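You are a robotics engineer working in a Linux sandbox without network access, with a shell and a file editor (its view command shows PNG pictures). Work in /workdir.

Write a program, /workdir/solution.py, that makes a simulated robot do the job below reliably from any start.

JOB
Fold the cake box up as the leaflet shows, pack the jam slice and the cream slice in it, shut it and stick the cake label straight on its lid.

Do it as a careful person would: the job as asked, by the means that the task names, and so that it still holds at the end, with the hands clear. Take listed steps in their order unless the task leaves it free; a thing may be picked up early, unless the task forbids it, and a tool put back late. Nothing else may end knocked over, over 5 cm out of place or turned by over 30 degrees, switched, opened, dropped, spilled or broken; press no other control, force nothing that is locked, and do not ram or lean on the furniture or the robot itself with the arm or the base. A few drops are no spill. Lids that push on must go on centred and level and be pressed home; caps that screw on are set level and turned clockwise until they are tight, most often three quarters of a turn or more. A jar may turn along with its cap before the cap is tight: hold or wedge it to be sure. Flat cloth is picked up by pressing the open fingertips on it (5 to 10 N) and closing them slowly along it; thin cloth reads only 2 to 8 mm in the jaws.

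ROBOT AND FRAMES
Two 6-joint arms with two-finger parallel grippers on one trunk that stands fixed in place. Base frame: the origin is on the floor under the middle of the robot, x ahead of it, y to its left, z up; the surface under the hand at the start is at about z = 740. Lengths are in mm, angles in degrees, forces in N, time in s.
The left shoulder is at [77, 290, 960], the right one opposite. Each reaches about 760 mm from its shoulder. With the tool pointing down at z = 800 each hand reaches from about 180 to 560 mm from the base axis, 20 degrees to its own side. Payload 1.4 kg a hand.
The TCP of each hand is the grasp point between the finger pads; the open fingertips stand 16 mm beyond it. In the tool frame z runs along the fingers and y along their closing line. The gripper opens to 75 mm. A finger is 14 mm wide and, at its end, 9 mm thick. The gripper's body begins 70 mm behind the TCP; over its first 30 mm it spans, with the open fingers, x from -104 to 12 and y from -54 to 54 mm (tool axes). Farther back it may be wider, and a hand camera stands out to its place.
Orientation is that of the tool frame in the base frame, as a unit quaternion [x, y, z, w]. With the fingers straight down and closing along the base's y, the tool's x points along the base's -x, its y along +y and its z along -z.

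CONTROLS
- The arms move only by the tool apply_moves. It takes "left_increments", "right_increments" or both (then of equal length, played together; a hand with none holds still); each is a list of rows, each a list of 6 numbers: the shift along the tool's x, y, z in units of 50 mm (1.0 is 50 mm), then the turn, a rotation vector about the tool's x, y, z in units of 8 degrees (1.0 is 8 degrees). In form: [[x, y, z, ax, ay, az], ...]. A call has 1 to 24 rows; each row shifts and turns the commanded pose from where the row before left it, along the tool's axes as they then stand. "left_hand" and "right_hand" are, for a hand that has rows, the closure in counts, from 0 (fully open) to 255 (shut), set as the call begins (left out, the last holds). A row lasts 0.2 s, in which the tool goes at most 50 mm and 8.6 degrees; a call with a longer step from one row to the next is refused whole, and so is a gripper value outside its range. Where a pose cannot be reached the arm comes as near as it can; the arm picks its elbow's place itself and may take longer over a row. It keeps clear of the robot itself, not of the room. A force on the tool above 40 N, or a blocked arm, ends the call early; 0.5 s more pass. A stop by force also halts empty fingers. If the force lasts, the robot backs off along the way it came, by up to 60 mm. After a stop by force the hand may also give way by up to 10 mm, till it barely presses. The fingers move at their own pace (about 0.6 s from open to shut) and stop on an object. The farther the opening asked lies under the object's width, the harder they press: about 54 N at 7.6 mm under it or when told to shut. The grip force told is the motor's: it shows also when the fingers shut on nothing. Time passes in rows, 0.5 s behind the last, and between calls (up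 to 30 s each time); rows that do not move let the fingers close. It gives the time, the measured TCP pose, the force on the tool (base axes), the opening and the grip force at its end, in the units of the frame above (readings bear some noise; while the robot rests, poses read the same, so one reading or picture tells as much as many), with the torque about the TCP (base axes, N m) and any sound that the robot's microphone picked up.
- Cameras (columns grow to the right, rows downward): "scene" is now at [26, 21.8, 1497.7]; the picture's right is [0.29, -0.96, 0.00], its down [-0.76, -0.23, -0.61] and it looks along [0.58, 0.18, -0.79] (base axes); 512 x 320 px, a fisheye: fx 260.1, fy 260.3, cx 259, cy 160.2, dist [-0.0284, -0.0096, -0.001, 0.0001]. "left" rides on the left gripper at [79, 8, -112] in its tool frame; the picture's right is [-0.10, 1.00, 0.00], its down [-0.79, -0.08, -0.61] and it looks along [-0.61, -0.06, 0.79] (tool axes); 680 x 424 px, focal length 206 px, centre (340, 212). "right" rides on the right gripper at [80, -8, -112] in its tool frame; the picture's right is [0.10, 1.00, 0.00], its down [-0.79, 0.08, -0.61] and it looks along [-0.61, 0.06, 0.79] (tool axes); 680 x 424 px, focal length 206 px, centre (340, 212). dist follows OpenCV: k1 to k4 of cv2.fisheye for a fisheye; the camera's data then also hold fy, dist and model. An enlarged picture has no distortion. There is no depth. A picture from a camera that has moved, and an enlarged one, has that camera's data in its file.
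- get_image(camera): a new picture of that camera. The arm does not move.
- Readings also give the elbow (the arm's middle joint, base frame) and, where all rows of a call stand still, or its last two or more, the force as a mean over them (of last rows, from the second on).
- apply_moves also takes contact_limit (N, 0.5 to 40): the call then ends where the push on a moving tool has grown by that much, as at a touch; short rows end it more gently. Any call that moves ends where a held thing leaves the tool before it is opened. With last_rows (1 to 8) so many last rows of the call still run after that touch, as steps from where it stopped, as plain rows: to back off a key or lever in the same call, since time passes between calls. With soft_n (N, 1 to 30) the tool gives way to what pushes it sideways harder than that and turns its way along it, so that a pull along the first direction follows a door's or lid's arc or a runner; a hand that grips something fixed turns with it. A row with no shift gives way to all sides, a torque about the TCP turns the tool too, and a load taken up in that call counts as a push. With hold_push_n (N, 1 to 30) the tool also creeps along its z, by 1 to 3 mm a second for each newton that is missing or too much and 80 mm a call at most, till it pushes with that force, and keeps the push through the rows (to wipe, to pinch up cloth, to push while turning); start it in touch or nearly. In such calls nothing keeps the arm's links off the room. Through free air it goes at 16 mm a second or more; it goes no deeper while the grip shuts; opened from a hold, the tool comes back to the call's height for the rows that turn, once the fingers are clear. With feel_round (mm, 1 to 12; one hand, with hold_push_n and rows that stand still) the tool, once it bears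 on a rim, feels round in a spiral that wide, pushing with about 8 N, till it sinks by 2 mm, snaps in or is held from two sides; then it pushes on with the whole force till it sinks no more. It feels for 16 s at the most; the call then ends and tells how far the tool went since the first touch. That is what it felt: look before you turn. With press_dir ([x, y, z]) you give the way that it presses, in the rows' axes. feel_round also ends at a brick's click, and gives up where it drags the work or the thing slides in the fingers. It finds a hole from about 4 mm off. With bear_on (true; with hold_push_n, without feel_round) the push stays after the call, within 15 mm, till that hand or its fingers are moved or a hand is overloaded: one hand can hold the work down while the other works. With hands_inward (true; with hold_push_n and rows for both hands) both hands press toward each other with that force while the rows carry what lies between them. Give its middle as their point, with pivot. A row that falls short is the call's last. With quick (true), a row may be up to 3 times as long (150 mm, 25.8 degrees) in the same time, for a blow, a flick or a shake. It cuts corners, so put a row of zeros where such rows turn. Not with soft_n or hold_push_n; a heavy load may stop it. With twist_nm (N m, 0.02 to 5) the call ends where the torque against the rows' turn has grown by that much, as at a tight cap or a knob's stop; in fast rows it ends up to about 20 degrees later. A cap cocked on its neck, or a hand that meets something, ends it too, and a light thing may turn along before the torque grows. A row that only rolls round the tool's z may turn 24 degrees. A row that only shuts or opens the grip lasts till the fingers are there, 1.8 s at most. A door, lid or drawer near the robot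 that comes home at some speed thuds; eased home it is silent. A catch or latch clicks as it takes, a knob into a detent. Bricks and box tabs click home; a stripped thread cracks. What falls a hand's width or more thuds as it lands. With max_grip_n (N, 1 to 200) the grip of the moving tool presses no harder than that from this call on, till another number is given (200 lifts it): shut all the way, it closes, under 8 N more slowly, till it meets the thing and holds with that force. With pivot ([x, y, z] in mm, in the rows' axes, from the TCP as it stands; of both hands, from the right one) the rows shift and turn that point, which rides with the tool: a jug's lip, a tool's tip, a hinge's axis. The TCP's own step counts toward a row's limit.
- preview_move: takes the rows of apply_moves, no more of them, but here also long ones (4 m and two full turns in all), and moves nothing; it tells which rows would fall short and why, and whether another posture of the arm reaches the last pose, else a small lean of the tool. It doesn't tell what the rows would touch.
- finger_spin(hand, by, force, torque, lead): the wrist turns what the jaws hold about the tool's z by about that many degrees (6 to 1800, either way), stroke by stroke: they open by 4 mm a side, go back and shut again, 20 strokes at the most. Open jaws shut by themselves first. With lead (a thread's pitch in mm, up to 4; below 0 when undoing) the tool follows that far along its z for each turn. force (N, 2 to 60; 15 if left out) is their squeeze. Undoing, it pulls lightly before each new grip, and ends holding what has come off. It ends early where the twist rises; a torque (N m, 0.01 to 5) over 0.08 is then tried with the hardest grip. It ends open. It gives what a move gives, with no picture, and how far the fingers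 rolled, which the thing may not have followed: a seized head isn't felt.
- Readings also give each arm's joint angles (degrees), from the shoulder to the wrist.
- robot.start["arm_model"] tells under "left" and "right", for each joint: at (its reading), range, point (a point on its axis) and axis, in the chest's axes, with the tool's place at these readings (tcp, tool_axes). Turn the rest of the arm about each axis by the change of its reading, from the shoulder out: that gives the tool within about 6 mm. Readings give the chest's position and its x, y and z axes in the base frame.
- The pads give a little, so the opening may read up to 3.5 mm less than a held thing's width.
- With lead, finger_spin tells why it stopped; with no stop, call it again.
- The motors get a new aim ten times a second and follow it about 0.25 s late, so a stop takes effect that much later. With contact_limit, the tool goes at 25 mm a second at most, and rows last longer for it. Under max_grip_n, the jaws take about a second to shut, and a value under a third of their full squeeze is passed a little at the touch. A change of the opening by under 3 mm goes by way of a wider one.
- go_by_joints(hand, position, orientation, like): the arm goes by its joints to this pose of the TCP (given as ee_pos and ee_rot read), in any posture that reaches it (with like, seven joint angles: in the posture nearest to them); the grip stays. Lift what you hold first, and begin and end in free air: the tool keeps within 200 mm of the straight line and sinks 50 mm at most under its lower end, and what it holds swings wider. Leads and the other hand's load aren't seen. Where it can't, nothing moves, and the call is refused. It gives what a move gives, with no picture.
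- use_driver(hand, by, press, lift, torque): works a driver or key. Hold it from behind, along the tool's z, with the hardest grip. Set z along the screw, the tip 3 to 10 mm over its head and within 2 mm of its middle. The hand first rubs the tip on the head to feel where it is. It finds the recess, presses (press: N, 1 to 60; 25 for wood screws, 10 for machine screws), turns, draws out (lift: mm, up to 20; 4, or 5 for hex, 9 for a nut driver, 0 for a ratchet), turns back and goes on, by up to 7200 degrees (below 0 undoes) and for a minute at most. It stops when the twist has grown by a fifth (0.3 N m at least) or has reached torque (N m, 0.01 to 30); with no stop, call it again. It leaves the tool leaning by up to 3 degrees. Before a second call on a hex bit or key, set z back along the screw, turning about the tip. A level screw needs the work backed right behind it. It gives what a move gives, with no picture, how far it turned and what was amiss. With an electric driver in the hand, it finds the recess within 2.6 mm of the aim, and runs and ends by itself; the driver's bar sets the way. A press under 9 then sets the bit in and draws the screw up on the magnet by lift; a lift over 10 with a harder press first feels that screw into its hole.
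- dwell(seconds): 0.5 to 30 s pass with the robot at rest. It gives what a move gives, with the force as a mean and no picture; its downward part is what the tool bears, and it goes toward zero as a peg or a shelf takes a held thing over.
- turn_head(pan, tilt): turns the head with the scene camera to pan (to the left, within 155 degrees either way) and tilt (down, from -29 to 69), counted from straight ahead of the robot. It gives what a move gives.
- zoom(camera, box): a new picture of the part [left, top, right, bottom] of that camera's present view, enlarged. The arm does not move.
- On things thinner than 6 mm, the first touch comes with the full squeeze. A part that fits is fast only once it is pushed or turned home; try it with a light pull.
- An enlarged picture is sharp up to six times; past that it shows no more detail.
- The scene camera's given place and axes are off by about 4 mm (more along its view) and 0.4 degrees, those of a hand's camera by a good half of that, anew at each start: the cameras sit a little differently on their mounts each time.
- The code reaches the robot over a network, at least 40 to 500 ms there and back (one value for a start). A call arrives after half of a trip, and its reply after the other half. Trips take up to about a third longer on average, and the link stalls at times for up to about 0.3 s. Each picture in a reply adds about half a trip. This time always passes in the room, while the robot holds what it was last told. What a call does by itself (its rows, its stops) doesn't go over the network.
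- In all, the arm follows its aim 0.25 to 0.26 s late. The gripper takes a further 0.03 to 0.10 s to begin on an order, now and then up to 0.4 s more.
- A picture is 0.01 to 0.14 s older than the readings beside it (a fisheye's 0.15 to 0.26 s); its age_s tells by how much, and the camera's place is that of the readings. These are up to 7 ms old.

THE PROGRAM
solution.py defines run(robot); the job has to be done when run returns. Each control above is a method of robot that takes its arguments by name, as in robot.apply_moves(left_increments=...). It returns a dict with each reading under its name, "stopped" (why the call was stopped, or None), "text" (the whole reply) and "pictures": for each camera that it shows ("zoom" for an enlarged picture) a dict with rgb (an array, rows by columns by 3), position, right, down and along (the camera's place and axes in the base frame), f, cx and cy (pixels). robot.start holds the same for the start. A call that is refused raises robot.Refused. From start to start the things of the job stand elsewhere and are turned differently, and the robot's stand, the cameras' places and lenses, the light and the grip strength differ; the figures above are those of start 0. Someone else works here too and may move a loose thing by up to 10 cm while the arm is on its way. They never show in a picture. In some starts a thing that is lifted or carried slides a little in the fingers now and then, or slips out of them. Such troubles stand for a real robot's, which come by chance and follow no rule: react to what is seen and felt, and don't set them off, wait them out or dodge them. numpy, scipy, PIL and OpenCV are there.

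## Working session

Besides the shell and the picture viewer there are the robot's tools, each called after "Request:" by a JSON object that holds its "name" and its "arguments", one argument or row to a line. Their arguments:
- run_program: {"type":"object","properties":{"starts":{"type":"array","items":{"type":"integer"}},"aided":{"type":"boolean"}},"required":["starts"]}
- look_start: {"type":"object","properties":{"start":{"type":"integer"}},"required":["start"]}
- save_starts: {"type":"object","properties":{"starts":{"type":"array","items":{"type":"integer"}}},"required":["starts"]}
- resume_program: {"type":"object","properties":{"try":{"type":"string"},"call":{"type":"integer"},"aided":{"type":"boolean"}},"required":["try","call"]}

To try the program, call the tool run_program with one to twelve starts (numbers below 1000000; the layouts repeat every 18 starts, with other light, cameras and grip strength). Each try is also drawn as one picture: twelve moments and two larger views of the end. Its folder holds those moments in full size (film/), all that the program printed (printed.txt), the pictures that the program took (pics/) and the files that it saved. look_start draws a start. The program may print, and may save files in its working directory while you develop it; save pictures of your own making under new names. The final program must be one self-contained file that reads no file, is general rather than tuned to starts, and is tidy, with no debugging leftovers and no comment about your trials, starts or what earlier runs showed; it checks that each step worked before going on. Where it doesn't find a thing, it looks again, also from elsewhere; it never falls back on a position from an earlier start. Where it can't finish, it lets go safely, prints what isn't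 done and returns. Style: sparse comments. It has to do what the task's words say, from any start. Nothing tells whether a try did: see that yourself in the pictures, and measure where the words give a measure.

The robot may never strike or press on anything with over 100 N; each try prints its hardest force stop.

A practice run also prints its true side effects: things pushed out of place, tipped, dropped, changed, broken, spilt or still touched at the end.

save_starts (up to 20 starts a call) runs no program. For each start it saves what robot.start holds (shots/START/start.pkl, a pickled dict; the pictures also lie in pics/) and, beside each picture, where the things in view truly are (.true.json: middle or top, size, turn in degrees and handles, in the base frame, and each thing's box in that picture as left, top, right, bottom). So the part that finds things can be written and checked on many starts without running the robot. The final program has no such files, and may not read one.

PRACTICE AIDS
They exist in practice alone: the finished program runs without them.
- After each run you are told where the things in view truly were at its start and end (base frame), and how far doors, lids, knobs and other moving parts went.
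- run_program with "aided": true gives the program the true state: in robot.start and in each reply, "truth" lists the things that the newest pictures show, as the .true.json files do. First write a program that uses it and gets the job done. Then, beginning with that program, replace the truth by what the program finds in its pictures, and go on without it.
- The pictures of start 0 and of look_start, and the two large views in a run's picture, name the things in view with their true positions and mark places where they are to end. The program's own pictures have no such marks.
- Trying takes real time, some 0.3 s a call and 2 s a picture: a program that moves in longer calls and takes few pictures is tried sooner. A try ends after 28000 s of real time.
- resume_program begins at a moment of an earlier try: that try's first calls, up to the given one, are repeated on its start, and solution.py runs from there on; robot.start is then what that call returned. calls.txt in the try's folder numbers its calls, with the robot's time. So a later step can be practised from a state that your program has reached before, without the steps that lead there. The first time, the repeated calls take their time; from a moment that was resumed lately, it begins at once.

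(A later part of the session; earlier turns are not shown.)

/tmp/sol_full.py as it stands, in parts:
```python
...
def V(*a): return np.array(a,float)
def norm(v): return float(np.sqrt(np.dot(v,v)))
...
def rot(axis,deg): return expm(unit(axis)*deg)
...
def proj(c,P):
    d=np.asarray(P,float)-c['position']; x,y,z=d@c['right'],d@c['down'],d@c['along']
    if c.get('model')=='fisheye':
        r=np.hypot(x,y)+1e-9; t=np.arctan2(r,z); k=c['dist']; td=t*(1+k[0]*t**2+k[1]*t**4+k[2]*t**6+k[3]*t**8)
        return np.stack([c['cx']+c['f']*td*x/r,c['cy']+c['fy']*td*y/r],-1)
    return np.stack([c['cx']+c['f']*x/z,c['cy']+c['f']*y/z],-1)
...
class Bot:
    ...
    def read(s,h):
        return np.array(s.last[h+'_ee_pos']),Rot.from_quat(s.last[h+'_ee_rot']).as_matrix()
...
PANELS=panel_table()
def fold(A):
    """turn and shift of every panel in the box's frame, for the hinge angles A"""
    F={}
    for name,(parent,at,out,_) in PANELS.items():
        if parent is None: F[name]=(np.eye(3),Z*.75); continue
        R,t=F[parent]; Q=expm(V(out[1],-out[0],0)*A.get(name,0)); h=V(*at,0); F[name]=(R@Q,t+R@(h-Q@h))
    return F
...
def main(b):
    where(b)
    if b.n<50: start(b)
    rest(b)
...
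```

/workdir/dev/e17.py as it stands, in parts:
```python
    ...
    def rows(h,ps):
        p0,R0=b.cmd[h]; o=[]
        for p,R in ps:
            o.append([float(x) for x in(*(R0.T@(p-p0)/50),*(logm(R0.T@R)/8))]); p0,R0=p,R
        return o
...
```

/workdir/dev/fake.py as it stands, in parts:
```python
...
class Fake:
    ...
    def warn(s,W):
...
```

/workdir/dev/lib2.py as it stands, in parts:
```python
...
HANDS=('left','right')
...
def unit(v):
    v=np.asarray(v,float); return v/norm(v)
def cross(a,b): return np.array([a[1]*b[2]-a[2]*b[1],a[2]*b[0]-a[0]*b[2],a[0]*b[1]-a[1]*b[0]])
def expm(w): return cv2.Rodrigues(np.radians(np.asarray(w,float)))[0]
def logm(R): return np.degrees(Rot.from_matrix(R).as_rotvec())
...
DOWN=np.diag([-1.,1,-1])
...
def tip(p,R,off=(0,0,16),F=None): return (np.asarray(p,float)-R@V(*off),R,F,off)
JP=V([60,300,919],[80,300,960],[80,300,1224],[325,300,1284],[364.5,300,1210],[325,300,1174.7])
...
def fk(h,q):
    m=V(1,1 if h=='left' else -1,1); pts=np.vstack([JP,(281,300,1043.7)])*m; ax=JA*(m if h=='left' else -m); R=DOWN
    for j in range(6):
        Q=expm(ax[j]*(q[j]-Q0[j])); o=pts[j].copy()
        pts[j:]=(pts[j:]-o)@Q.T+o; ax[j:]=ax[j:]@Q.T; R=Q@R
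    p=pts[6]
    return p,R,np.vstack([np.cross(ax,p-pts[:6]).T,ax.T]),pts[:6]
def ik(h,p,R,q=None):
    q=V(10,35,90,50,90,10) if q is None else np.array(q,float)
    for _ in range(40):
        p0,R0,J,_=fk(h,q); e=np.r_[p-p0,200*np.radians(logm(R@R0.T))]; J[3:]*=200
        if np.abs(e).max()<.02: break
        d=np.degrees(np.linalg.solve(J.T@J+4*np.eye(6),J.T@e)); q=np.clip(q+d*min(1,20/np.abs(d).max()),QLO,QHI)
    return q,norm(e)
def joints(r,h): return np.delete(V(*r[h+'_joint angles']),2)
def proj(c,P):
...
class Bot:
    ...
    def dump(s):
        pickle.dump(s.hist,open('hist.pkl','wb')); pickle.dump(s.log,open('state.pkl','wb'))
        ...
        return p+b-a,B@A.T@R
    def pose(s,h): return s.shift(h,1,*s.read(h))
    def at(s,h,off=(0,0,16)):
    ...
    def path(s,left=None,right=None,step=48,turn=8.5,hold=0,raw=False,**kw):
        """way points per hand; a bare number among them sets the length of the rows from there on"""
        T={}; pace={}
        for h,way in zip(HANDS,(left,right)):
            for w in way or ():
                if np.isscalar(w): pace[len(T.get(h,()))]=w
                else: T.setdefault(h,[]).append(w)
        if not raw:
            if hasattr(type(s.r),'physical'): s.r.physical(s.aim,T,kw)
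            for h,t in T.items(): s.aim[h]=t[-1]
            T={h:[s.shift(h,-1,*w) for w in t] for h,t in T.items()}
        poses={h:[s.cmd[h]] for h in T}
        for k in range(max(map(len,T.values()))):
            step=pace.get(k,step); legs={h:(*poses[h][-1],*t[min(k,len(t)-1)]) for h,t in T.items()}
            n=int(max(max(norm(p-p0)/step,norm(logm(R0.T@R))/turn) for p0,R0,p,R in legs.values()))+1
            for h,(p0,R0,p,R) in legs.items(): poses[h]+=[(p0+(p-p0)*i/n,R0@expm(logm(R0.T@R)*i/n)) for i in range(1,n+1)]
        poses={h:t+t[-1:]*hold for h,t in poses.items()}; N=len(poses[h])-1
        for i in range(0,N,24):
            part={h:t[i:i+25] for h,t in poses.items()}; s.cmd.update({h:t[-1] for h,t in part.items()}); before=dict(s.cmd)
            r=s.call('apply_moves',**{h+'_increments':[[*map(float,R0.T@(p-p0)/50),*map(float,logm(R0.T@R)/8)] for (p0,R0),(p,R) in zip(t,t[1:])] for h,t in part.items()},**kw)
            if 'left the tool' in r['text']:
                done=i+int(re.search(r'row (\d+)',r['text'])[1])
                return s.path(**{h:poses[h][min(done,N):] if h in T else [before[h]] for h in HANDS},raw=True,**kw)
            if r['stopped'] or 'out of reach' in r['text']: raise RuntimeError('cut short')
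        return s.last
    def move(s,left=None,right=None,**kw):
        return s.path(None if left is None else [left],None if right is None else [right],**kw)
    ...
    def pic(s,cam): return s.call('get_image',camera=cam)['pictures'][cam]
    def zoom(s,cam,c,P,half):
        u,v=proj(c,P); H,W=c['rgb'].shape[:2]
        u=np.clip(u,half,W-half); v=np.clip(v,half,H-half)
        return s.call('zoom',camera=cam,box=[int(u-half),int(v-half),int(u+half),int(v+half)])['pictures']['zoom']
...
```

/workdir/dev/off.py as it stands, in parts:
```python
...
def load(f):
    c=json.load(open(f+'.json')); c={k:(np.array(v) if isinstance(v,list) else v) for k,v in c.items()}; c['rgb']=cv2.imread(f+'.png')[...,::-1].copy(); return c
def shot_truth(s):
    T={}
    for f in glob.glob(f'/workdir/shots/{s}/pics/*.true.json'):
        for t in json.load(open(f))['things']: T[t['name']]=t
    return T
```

View /workdir/pics/m.png

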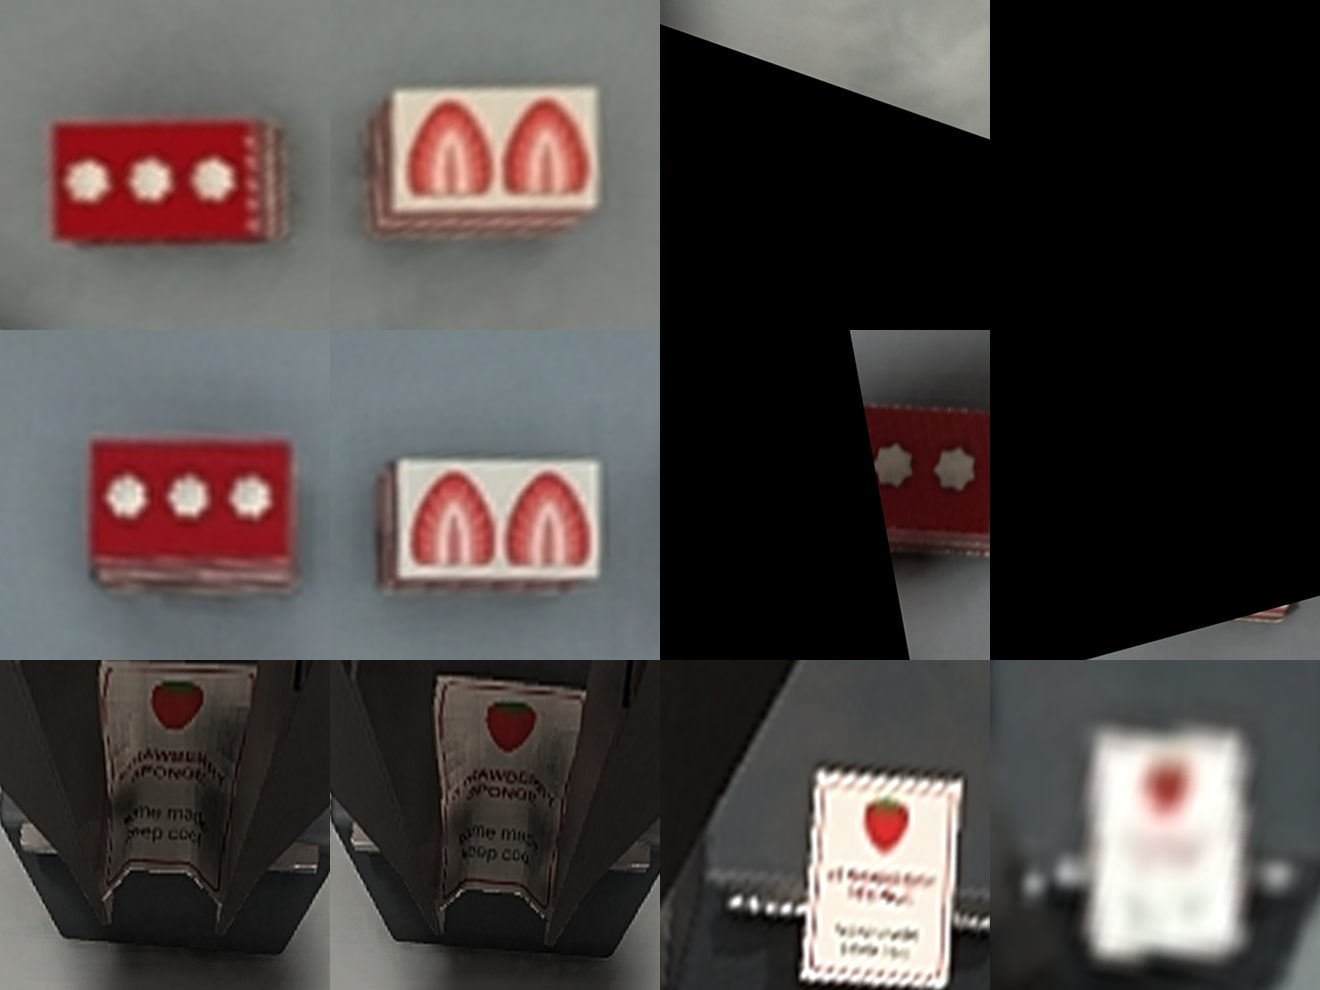

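```bash
cd /workdir && cat > dev/vis.py <<'E'
TABLE=740.
SLICES=('jam slice','cream slice')
def campose(c): return V(*c['position']),np.column_stack([c['right'],c['down'],c['along']])
def withpose(c,p,R): return dict(c,position=p,right=R[:,0],down=R[:,1],along=R[:,2])
def sample(img,uv):
    uv=(uv-.5).astype(np.float32)
    return cv2.remap(img,uv[...,0],uv[...,1],cv2.INTER_LINEAR,borderMode=cv2.BORDER_REPLICATE)
def tones(rgb):
    """brightness, redness and blueness, on a log scale"""
    L=np.log(rgb.astype(np.float32)+8)
    return np.stack([L[...,1],L[...,0]-L[...,1],L[...,2]-L[...,1]],-1)
def plan_view(c,centre,z,half,mm):
    """the picture laid on the level z: columns along x, rows along y"""
    g=np.arange(-half,half+mm/2,mm); P=np.stack(np.broadcast_arrays(centre[0]+g,centre[1]+g[:,None],z),-1); uv=proj(c,P); H,W=c['rgb'].shape[:2]
    seen=(uv>0).all(-1)&(uv<(W,H)).all(-1)&((P-c['position'])@c['along']>10)
    blur=mm*c['f']/norm(V(*centre[:2],z)-c['position'])/2.5
    return tones(sample(cv2.GaussianBlur(c['rgb'],(0,0),max(blur,.3)),uv))*seen[...,None],P
def match(img,pattern,yaws,mm,floor):
    """best score, offset from the image's middle, and turn of the pattern"""
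    n=len(img); mid=(n-1)/2; grain=(np.indices((n,n)).sum(0)%2*2-1).astype(np.float32)*floor; found=[]
    pattern=np.dstack([pattern,np.zeros(pattern.shape[:2])]).astype(np.float32)
    for yaw in yaws:
        turned=cv2.warpAffine(img,cv2.getRotationMatrix2D((mid,mid),float(yaw),1),(n,n),borderMode=cv2.BORDER_REPLICATE)
        S=cv2.matchTemplate(np.dstack([turned,grain]),pattern,cv2.TM_CCOEFF_NORMED); j,i=np.unravel_index(S[1:-1,1:-1].argmax(),V(*S.shape).astype(int)-2); S=S[j:j+3,i:i+3]
        at=V(i+1+peak(S[1]),j+1+peak(S[:,1]))+(V(*pattern.shape[1::-1])-1)/2-mid
        found.append((float(S[1,1]),rot(Z,yaw)@V(*at*mm,0),float(yaw)))
    k=int(np.argmax([f[0] for f in found])); score,at,yaw=found[k]
    if 0<k<len(found)-1: yaw+=peak([f[0] for f in found[k-1:k+2]])*(yaws[1]-yaws[0])
    return score,at,yaw
def peak(s): return float(np.clip((s[0]-s[2])/min(2*(s[0]-2*s[1]+s[2]),-1e-9),-.5,.5))
def pattern(name,mm):
    """top view of a slice or of the label, as brightness and redness"""
    k=4; w,h=(56,78) if name=='cake label' else(68,40); nx,ny=int(w/mm),int(h/mm)
    a,c=np.meshgrid((np.arange(nx*k)+.5-nx*k/2)*mm/k,(np.arange(ny*k)+.5-ny*k/2)*mm/k); img=np.zeros((*a.shape,3),np.uint8); img[:]=(228,220,205)
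    if name=='jam slice': img[np.hypot(abs(abs(a)-10.5)-10.5,c)>7]=(165,22,35)
    elif name=='cream slice':
        for half,tall,colour in((14,33,(200,65,60)),(6.5,23,(222,165,150))): img[(np.hypot((abs(a)-16)/half,np.maximum(c+16,0)/tall)<1)&(c>-16)]=colour
    else:
        img[(abs(a)<17)&(c<7)&(c>-25)]=(195,180,170); img[np.hypot(a/7,(c-20)/8)<1]=(185,45,40); img[(abs(a)>24)|(abs(c)>35)]=(70,70,70)
    return tones(cv2.GaussianBlur(cv2.resize(img,(nx,ny),interpolation=cv2.INTER_AREA),(0,0),.7))[...,:2]
def find(c,name,near,z,reach,yaw=None):
    """score, place and turn of a slice or the label within reach of near"""
    steps=[(2.5,reach,np.arange(-180,0 if name=='jam slice' else 180,10.) if yaw is None else yaw+np.arange(-30,31,10.))]
    for mm,half,yaws in steps+[(1.,8,None)]:
        view=plan_view(c,near,z,half+50,mm)[0]
        score,at,yaw=match(view[...,:2].copy(),pattern(name,mm),yaw+np.arange(-8,9,2.) if yaws is None else yaws,mm,.2); near=V(*near[:2],z)+at
    return score,near,yaw
def silhouette(A,eye,mm,half=256):
    """the box with the hinge angles A as it covers the table, seen from eye (box frame)"""
    n=int(half/mm)*2+1; img=np.zeros((n,n),np.uint8)
    for P in corners(A).values():
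        P=eye+(P-eye)*(eye[2]/(eye[2]-P[:,2:])); cv2.fillPoly(img,[np.round((P[:,:2]/mm+n//2)*16).astype(np.int32)],255,cv2.LINE_AA,4)
    return img.astype(np.float32)/255
def corners(A): return {n:V(*PANELS[n][3])@R[:,:2].T+t for n,(R,t) in fold(A).items()}
def find_box(c,near,reach,A,yaws,level):
    """rough place and turn of the box from its pink outline"""
    mm=5; view,_=plan_view(c,near,TABLE,reach+260,mm); red=view[...,1]-level
    pink=np.clip(np.minimum(red-.12,.9-red)/.15,0,1)
    shape=silhouette(A,(c['position']-V(*near[:2],TABLE))@rot(Z,np.mean(yaws)),mm)
    score,at,yaw=match(pink,shape,yaws,mm,.05)
    return score,V(*near[:2],TABLE)+at,yaw
def step_at(profile,width):
    k=np.r_[np.ones(width),-np.ones(width)]
    return int(np.convolve(profile,k,'valid').argmax())+width
def find_table(c,O,yaw):
    """front edge, far limit and left end of the free table top, and its redness"""
    mm=4; view,P=plan_view(c,(500,200),TABLE,520,mm); x,y=P[0,:,0],P[:,0,1]
    flat=silhouette({},V(0,0,1e3),mm); L=((P-O)@rot(Z,yaw))[...,:2]/mm+len(flat)/2
    near=lambda r:sample(cv2.dilate(np.pad(flat,30),np.ones((r,r))),L+30)>.3
    card=near(7); ref=np.median(view[near(21)&~card&(P[...,0]>O[0]-60)],0); d=view-ref
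    bare=np.exp(-((d[...,1]/.07)**2+(d[...,2]/.07)**2+(np.minimum(d[...,0]+.5,0)/.3)**2))
    known=~card&(d[...,1]<.25)&(abs(y)<300)[:,None]; rows=(bare*known).sum(0)/(known.sum(0)+1)
    edge=x[x<400][step_at(rows[x<400],8)]
    far=(x>edge+300)&(x<edge+590); sheet=(cv2.blur(bare,(3,3))<.25)&(d[...,0]>.15)&(d[...,1]<.25)&~card
    wide=cv2.morphologyEx(sheet.astype(np.uint8),cv2.MORPH_OPEN,np.ones((23,3),np.uint8))[abs(y)<300][:,far].any(0)
    foot=x[far][wide.argmax()]-8 if wide.any() else edge+590
    cols=bare[:,(x>edge+350)&(x<edge+560)].mean(1); wall=y[y>330][step_at(-cols[y>330],8)]
    return dict(edge=float(edge),foot=float(foot),wall=float(wall),level=float(ref[1])),bare
E
cat > /tmp/t2.py <<'E'
for f in('lib2','card','vis','off'): exec(open(f'dev/{f}.py').read())
ims=[]
for s,f in [(s,f'runs/070_start{s}/pics/003_scene') for s in(0,1,4,7,14,16)]+[(s,f'shots/{s}/pics/000_scene') for s in range(18)]:
    T=shot_truth(s); c=load(f); t0=time.time()
    level=float(np.median(plan_view(c,(480,0),TABLE,250,10)[0][...,1].ravel()[np.argsort(plan_view(c,(480,0),TABLE,250,10)[0][...,1].ravel())[:1000]]))
    sc,O,yaw=find_box(c,(400,-30),200,{},np.arange(-180,180,6.),level); t1=time.time(); t=T['cake box']
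    tb,bare=find_table(c,O,yaw)
    out=[f'{s} box {sc:.2f} {(O-t["centre"])[:2]} {yaw-t["yaw"]:.1f}',{k:round(v,2) for k,v in tb.items()}]
    for n,near,z,r in(('jam slice',(440,230),767,260),('cream slice',(440,230),767,260),('cake label',(440,-390),815,190)):
        sc,P,yaw=find(c,n,near,z,r); out.append(f'{n[:3]} {sc:.2f} {(P-T[n]["centre"])[:2]} {(yaw-T[n]["yaw"]+90)%180-90:.0f}')
    print(*out,round(t1-t0,2),round(time.time()-t1,2))
    im=np.dstack([bare*255]*3).astype(np.uint8); px=lambda x,y:(int((x+20)/4),int((y+320)/4))
    cv2.line(im,px(tb['edge'],-320),px(tb['edge'],720),(0,0,255)); cv2.line(im,px(tb['foot'],-300),px(tb['foot'],300),(0,255,0)); cv2.line(im,px(100,tb['wall']),px(1000,tb['wall']),(255,0,0)); ims.append(im.transpose(1,0,2)[::-1,::-1])
cv2.imwrite('pics/m.png',np.vstack([np.hstack(ims[i:i+6]) for i in range(0,24,6)]))
E
python3 /tmp/t2.py
```

```text
0 box 0.91 [3.4 9.6] 1.0 {'edge': 272.0, 'foot': 672.0, 'wall': 552.0, 'level': -0.03} jam 0.68 [1.8 7.5] 1 cre 0.60 [2.2 6.7] 0 cak 0.39 [-86.8  30.3] 11 0.46 2.0
1 box 0.98 [ 2.  -3.1] 0.1 {'edge': 316.0, 'foot': 720.0, 'wall': 500.0, 'level': -0.03} jam 0.74 [0.7 4.4] -0 cre 0.61 [3.7 4.9] 0 cak 0.38 [-210.1  -34.9] -84 0.47 1.69
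4 box 0.91 [-4.4  1. ] -1.9 {'edge': 312.0, 'foot': 704.0, 'wall': 592.0, 'level': -0.01} jam 0.70 [-4.7 -1.5] -0 cre 0.69 [-3.1 -1.1] -0 cak 0.76 [-4.9 -1.1] 1 0.45 1.7
7 box 0.85 [ 0.3 -5.2] -0.7 {'edge': 224.0, 'foot': 592.0, 'wall': 476.0, 'level': -0.08} jam 0.70 [-0.  -6.9] -1 cre 0.65 [ 2.6 -6.8] 0 cak 0.52 [-1.4 -0.3] -4 0.44 1.37
14 box 0.91 [-5.9 -1.7] -0.3 {'edge': 312.0, 'foot': 712.0, 'wall': 532.0, 'level': -0.08} jam 0.68 [-11.6  -4.4] 0 cre 0.61 [-8.5 -3.4] 1 cak 0.76 [-5.8 -1. ] 0 0.4 1.6
16 box 0.95 [3.2 0.6] 0.3 {'edge': 320.0, 'foot': 712.0, 'wall': 624.0, 'level': -0.08} jam 0.70 [0.8 2.6] 0 cre 0.61 [1.  2.6] 0 cak 0.72 [2.9 4.2] 0 0.42 1.82
0 box 0.85 [1.6 8.6] 2.1 {'edge': 264.0, 'foot': 772.0, 'wall': 476.0, 'level': 0.0} jam 0.50 [0.8 9.3] 4 cre 0.57 [1.3 7.5] 0 cak 0.71 [ 2.3 13.1] 0 0.46 1.96
1 box 0.84 [ 2.3 -2.8] -1.1 {'edge': 308.0, 'foot': 898.0, 'wall': 396.0, 'level': 0.01} jam 0.55 [1.5 3.2] -1 cre 0.61 [4.7 3.8] -1 cak 0.70 [ -0.9 -13.5] -0 0.46 1.78
2 box 0.95 [-0.   1.1] -0.3 {'edge': 220.0, 'foot': 584.0, 'wall': 492.0, 'level': -0.05} jam 0.43 [  92.5 -130.8] 63 cre 0.42 [-23.3 131.5] 8 cak 0.72 [-2.8 -0.1] -1 0.38 1.73
3 box 0.89 [-6.6 -2.3] 0.1 {'edge': 256.0, 'foot': 846.0, 'wall': 492.0, 'level': -0.02} jam 0.36 [10.9 -6.8] 63 cre 0.37 [-264.3  -62.1] -39 cak 0.73 [-7.2 -1.6] -0 0.46 1.65
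4 box 0.87 [-7.   1.9] -2.8 {'edge': 312.0, 'foot': 902.0, 'wall': 376.0, 'level': 0.0} jam 0.46 [-5.6 -1. ] -2 cre 0.58 [-4.3 -0.5] 1 cak 0.76 [-6.5 -0.2] 1 0.37 1.62
5 box 0.91 [7.  2.3] -0.6 {'edge': 196.0, 'foot': 548.0, 'wall': 592.0, 'level': -0.07} jam 0.73 [ 3.9 -0.9] 0 cre 0.56 [5.1 0.2] 0 cak 0.77 [ 5.6 -1.7] 0 0.35 1.58
6 box 0.79 [-1.3  2.3] -1.9 {'edge': 316.0, 'foot': 832.0, 'wall': 676.0, 'level': -0.01} jam 0.34 [-235.2  183.5] -76 cre 0.70 [-0.7 -0.3] 1 cak 0.72 [2.6 6.1] 0 0.34 1.58
7 box 0.81 [ 1.4 -6.6] -0.9 {'edge': 16.0, 'foot': 606.0, 'wall': 692.0, 'level': -0.05} jam 0.34 [   9.5 -133.5] 89 cre 0.66 [ 3.8 -6. ] 0 cak 0.33 [276.9  72.2] -79 0.45 1.94
8 box 0.94 [ -1.6 -10.7] 0.2 {'edge': 260.0, 'foot': 840.0, 'wall': 620.0, 'level': 0.06} jam 0.47 [  84.2 -163.2] 37 cre 0.40 [83.  60.1] 43 cak 0.75 [  2.8 -11.8] 1 0.48 1.72
9 box 0.93 [5.9 7. ] 0.1 {'edge': 268.0, 'foot': 704.0, 'wall': 560.0, 'level': -0.06} jam 0.78 [ 4.6 12.8] -0 cre 0.43 [-22.1  -4.2] -11 cak 0.80 [3.  8.2] -0 0.41 1.66
10 box 0.87 [ 4.4 -0.2] 0.5 {'edge': 268.0, 'foot': 858.0, 'wall': 596.0, 'level': 0.02} jam 0.69 [ 0.6 -0.2] 0 cre 0.57 [2.1 1.9] 1 cak 0.60 [4.4 2.1] 1 0.49 1.71
11 box 0.83 [-0.3 -5.4] -0.6 {'edge': 216.0, 'foot': 764.0, 'wall': 692.0, 'level': 0.03} jam 0.44 [-2.5 -5.1] 1 cre 0.71 [ 0.2 -3.7] -1 cak 0.34 [ -0.3 -14.9] -30 0.44 1.71
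12 box 0.93 [-3.  -4.2] 0.9 {'edge': 220.0, 'foot': 620.0, 'wall': 536.0, 'level': 0.02} jam 0.74 [-3.5 -2.1] 1 cre 0.38 [-104.   28.] 75 cak 0.80 [0.  1.3] -0 0.42 1.81
13 box 0.87 [-4.3 -1.7] 0.3 {'edge': 304.0, 'foot': 724.0, 'wall': 364.0, 'level': 0.09} jam 0.35 [-203.1   32.4] 85 cre 0.66 [-5.3 -2. ] 1 cak 0.70 [-5.2 -3.6] 1 0.43 1.81
14 box 0.89 [-4.3 -3.8] -0.1 {'edge': 308.0, 'foot': 888.0, 'wall': 580.0, 'level': -0.05} jam 0.35 [-65.5  24.2] 70 cre 0.60 [-7.3 -4.6] 2 cak 0.77 [-3.3 -4.5] 0 0.63 2.07
15 box 0.93 [2.7 0.8] 0.4 {'edge': 316.0, 'foot': 906.0, 'wall': 504.0, 'level': 0.0} jam 0.74 [1.6 4.7] 0 cre 0.39 [-205.9   10.3] -13 cak 0.70 [ 2.1 -1.5] 1 0.54 2.45
16 box 0.88 [3.2 1. ] -0.3 {'edge': 320.0, 'foot': 720.0, 'wall': 564.0, 'level': -0.06} jam 0.77 [1.7 1. ] 0 cre 0.36 [-170.3  -50.2] -18 cak 0.80 [3. 3.] 0 0.68 1.81
17 box 0.94 [7.7 3.8] -1.1 {'edge': 224.0, 'foot': 784.0, 'wall': 624.0, 'level': -0.01} jam 0.42 [-121.5 -159.2] 79 cre 0.73 [8.6 2. ] 0 cak 0.36 [164.9 226. ] -88 0.45 1.79
```

View /workdir/pics/m.png

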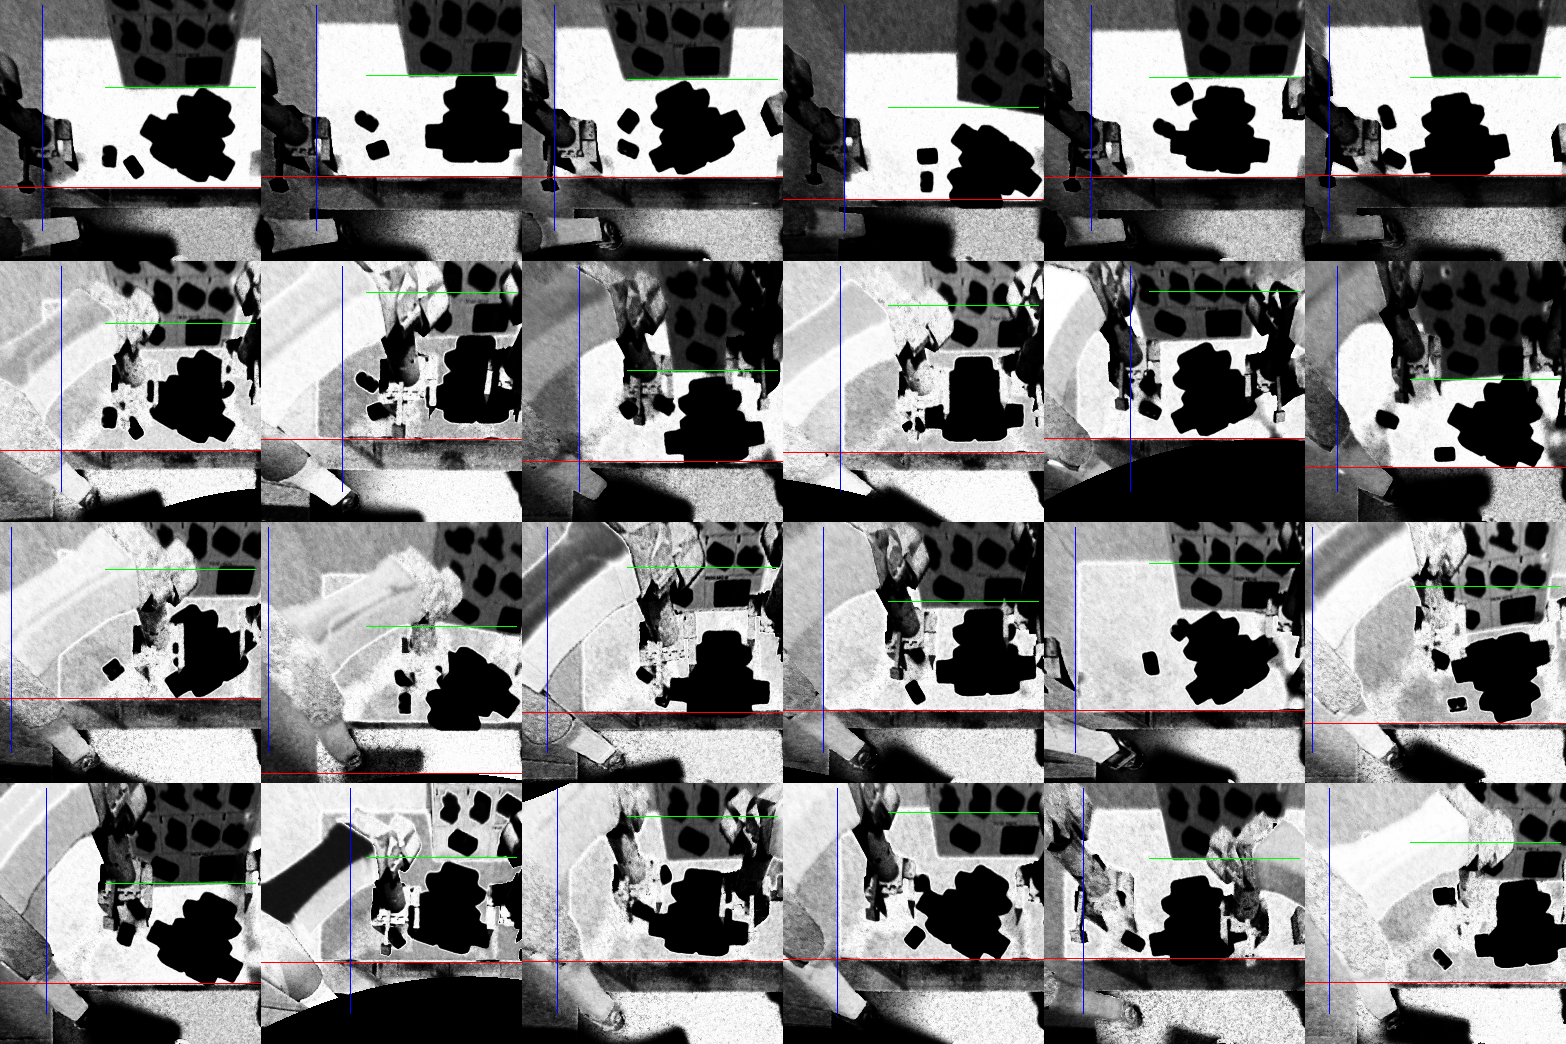

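```bash
cd /workdir
sed -i 's/cv2.blur(bare,(3,3))<.25/cv2.blur(bare,(3,3))<.5/' dev/vis.py
python3 - <<'E'
s=open('/workdir/dev/lib2.py').read()
s=s.replace('''def joints(r,h)''','''def slack(h,p,R,q=None):
    q,e=ik(h,p,R,q)
    return np.minimum(q-QLO,QHI-q).min()-5*e
def joints(r,h)''')
s=s.replace('''            if hasattr(type(s.r),'physical')''','''            T={h:[s.within_reach(h,*w) for w in t] for h,t in T.items()}
            if hasattr(type(s.r),'physical')''')
s=s.replace('''    def pose(s,h):''','''    def within_reach(s,h,p,R,F=None,off=(0,0,16)):
        """leans the tool toward the shoulder where the wrist would meet its stop"""
        point=p+R@V(*off); axis=cross((point-JP[0]*(1,1 if h=='left' else -1,1))*(1,1,0),Z)
        for lean in range(0,26,2):
            w=tip(point,rot(axis,lean)@R,off,F); q,e=ik(h,*w[:2],s.q(h))
            if q[3]-s.off[h][3]<83 and e<.5: break
        else: return p,R,F,off
        if lean and hasattr(type(s.r),'physical'): s.r.warn({h+' LEAN':(-lean,)})
        return w
    def pose(s,h):''')
open('/workdir/dev/lib2.py','w').write(s)
E
cat > dev/cal4.py <<'E'
from scipy.optimize import least_squares
def rim_points(step=5):
    """points on the flat blank's outline, with their outward normals"""
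    P,N=[],[]
    for poly in(V(*p[3]) for p in PANELS.values()):
        after=np.roll(poly,-1,0); turn=np.sign((poly[:,0]*after[:,1]-poly[:,1]*after[:,0]).sum())
        for a,d in zip(poly,after-poly):
            n=int(norm(d)/step)
            for t in(np.arange(n)+.5)/max(n,1): P.append((*(a+d*t),1.5)); N.append(V(d[1],-d[0],0)*turn/norm(d))
    P,N=V(*P),V(*N); flat=silhouette({},V(0,0,1e6),1); free=sample(flat,(P+N*6)[None,:,:2]+len(flat)/2)[0]<.1
    return P[free],N[free]
RIM_P,RIM_N=rim_points()
def pink_edges(c,uv,n,reach,pink,mask=None):
    """where the card ends along the normals n through the pixels uv"""
    H,W=c['rgb'].shape[:2]; s=np.arange(-reach-4,reach+4.01,.5)
    rgb=sample(c['rgb'],uv[:,None]+n[:,None]*s[None,:,None]).astype(np.float32); red=tones(rgb)[...,1]-pink
    D=rgb[...,0]-np.exp(pink-.35)*rgb[...,1]; g=(D[:,:-4]-D[:,4:])[:,6:-6]/(rgb.sum(-1)+30)[:,:-16]
    g*=(red[:,:-16]>-.14)&(red[:,:-16]<.3)&(red[:,16:]<-.18)
    k=np.clip(g.argmax(1),1,g.shape[1]-2); i=np.arange(len(k)); a,m,d=g[i,k-1],g[i,k],g[i,k+1]
    E=uv+n*(s[8:-8][k]+np.clip(.25*(a-d)/np.minimum(a-2*m+d,-1e-6),-.5,.5))[:,None]
    ok=(m>.02)&(E>5).all(1)&(E<(W-5,H-5)).all(1)
    if mask is not None: ok&=sample(mask,E[None])[0]<.5
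    return E,ok
def pink_level(c,P):
    uv=proj(c,P); H,W=c['rgb'].shape[:2]; uv=uv[(uv>0).all(1)&(uv<(W,H)).all(1)&((P-c['position'])@c['along']>20)]
    return float(np.percentile(tones(sample(c['rgb'],uv[None]))[0,:,1],65)) if len(uv) else .35
def fit_camera(c,O,B,mask=None,reaches=(30,16,8,4,3),prior=V(.1,.1,.1,.1,.1,.1)):
    """the camera's true place and axes from the outline of the flat blank, and how many edge points agree"""
    p,R=campose(c); P=O+RIM_P@B.T; N=RIM_N@B.T; pink=pink_level(c,O+(RIM_P*.7)@B.T); x=np.zeros(6)
    def moved(x):
        Q=expm(x[3:]*.3); return withpose(c,p+x[:3],Q@R)
    for reach in reaches:
        cam=moved(x); uv=proj(cam,P); t=proj(cam,P+np.cross(Z,N))-uv; n=np.c_[t[:,1],-t[:,0]]/np.hypot(*t.T)[:,None]
        n*=np.sign(((proj(cam,P+N)-uv)*n).sum(1))[:,None]
        E,ok=pink_edges(c,uv,n,reach,pink,mask); ok&=(P-p)@c['along']>20
        f=lambda x:((proj(moved(x),P[ok])-E[ok])*n[ok]).sum(1)
        for it in range(6):
            r=f(x); J=np.array([(f(x+e*.01)-r)/.01 for e in np.eye(6)]).T; w=1/(1+(r/(reach/6 if it>1 else reach/2))**2)
            x=x-np.linalg.solve(J.T@(J*w[:,None])+np.diag(prior**2),J.T@(w*r)+prior**2*x)
    return *campose(moved(x)),int((abs(r)<1).sum())
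def own_mask(c):
    dark=(c['rgb'].astype(int).sum(-1)<170).astype(np.uint8); dark[:170]=0; dark[:,:165]=0; dark[:,515:]=0
    return cv2.dilate(dark,np.ones((7,7),np.uint8)).astype(np.float32)
def true_cam(b,h,c):
    tp,tR=b.read(h); a,A=b.pose(h); p0,R0=campose(c); m=b.mem.get('mount',{}).get(h,np.zeros(6))
    return withpose(c,a+A@(tR.T@(p0-tp)+m[:3]),A@expm(m[3:])@tR.T@R0)
def bundle(shots,O,B):
    def res(x):
        out=[x[:2]/15,x[2:3]/3]; D=rot(Z,x[2])
        for k,h in enumerate(HANDS):
            off,m=x[3+12*k:9+12*k],x[9+12*k:15+12*k]
            out+=[off/V(1,1,1.2,2,2,3),m[:3]/1.5,m[3:]/.2]
            for hh,q,cp,cR,p,R in shots:
                if hh!=h: continue
                a,A=fk(h,q+off)[:2]; p=O+V(x[0],x[1],0)+D@(p-O); E=D@R@(A@expm(m[3:])@cR).T
                out+=[(p-E@A@(cp+m[:3])-a)/1.,logm(E)/.3]
        return np.concatenate(out)
    r=least_squares(res,np.zeros(27),loss='soft_l1',f_scale=2); return r.x,r.fun
def calibrate(b):
    O,B=b.mem['O'],b.mem['B']; shots=[]; C=O+B@V(0,30,0); C=V(np.clip(C[0],330,min(450,b.mem['table']['foot']-190)),np.clip(C[1],-60,60))
    for h,s in(('right',-1),('left',1)):
        for dx,dy,z,yaw,side,back in((-70,70,870,0,0,0),(-30,110,850,70,0,0),(-40,40,840,-35,30,0),(0,60,840,20,10,20),(-50,100,830,100,25,5)):
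            R=rot(X,-s*side)@rot(Y,-back)@rot(Z,-s*yaw)@DOWN; p=V(max(C[0]+dx,290),C[1]+s*dy,z)
            for _ in range(12):
                if ik(h,p,R)[1]<.1 and ik(h,p,R)[0][3]<78: break
                p+=unit(V(77,s*290,z)-p)*15
            b.move(**{h:(p,R)},hold=1); c=b.pic(h)
            cp,cR,good=fit_camera(true_cam(b,h,c),O,B,own_mask(c))
            tp,tR=b.read(h); p0,R0=campose(c); print(h,good,end=' ')
            if good>60: shots.append((h,ik(h,tp,tR,b.q(h))[0],tR.T@(p0-tp),tR.T@R0,cp,cR))
        stow(b,h)
    x,r=bundle(shots,O,B); print('rms',np.sqrt((r**2).mean()).round(2),x[:3],x[3:9],x[15:21])
    b.off={'left':x[3:9],'right':x[15:21]}; b.mem.update(mount={'left':x[9:15],'right':x[21:27]},O=O+V(x[0],x[1],0),B=rot(Z,x[2])@B); pickle.dump(shots,open('shots.pkl','wb'))
    c=scene(b,b.mem['O']+B@V(0,50,0),78); p,R,good=fit_camera(c,b.mem['O'],b.mem['B'],prior=V(.1,.1,.3,1,1,.1)); b.mem['eye']=(p-c['position'],R@campose(c)[1].T); print('scene',good,p-c['position'],logm(b.mem['eye'][1]))
def scene(b,P=None,half=62):
    """a scene picture, enlarged round the point P, with the camera's corrected place"""
    c=b.pic('scene') if P is None else b.zoom('scene',b.mem['head'],P,half)
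    if P is None: b.mem['head']=dict(c,rgb=np.zeros(c['rgb'].shape[:2],bool))
    d,Q=b.mem.get('eye',(0,np.eye(3))); p,R=campose(c)
    return withpose(c,p+d,Q@R)
E
cat > /tmp/t3.py <<'E'
for f in('lib2','card','vis','cal4','off'): exec(open(f'dev/{f}.py').read())
print(len(RIM_P))
for s in(0,4,7,14,16):
    T=shot_truth(s); t=T['cake box']; O=V(*t['centre'][:2],740); B=rot(Z,t['yaw']); old=pickle.load(open(f'runs/070_start{s}/shots.pkl','rb')); out=[]
    for f in sorted(glob.glob(f'runs/070_start{s}/pics/*right.png'))[1:]+sorted(glob.glob(f'runs/070_start{s}/pics/*left.png'))[1:]:
        c=load(f[:-4]); t0=time.time(); p,R,g=fit_camera(c,O,B,own_mask(c)); out.append((g,round(min(norm(p-o[4]) for o in old),1)))
    c=load(sorted(glob.glob(f'runs/070_start{s}/pics/*zoom.png'))[0][:-4]); p,R,g=fit_camera(c,O,B,reaches=(12,6,3,3),prior=V(.1,.1,.3,1,1,.1))
    print(s,out,g,p-c['position'],logm(R@campose(c)[1].T),time.time()-t0)
E
python3 /tmp/t3.py
```

```text
248
0 [(178, 0.2), (161, 0.2), (145, 0.1), (155, 0.3), (171, 0.3), (164, 0.2), (123, 0.1), (134, 0.5), (139, 0.2), (174, 0.1)] 246 [-2.9 -2.4  2.2] [-0.1  0.  -0.7] 0.1813673973083496
4 [(172, 0.3), (119, 0.5), (129, 0.3), (144, 0.2), (170, 0.2), (178, 0.1), (154, 0.3), (149, 0.1), (153, 0.1), (176, 0.2)] 246 [ 4.1 -2.5  0. ] [-0.  -0.   0.6] 0.25664305686950684
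7 [(151, 0.3), (102, 0.3), (136, 0.1), (123, 0.3), (151, 0.1), (156, 0.5), (92, 0.6), (117, 0.4), (145, 0.4), (181, 0.1)] 214 [-8.6  3.8  5.5] [-0.  -0.3  0.3] 0.19651103019714355
14 [(198, 0.3), (158, 0.4), (162, 0.3), (153, 0.1), (193, 0.1), (153, 0.5), (114, 0.3), (171, 0.3), (141, 0.3), (199, 0.2)] 239 [3.7 1.9 2.2] [ 0.2 -0.2 -0.1] 0.14314007759094238
16 [(197, 0.5), (125, 0.4), (162, 0.1), (150, 0.0), (177, 0.3), (196, 0.2), (141, 0.1), (158, 0.1), (156, 0.1), (188, 0.1)] 246 [-3.3 -0.3  0.5] [-0.  -0.  -0.3] 0.1311473846435547
```

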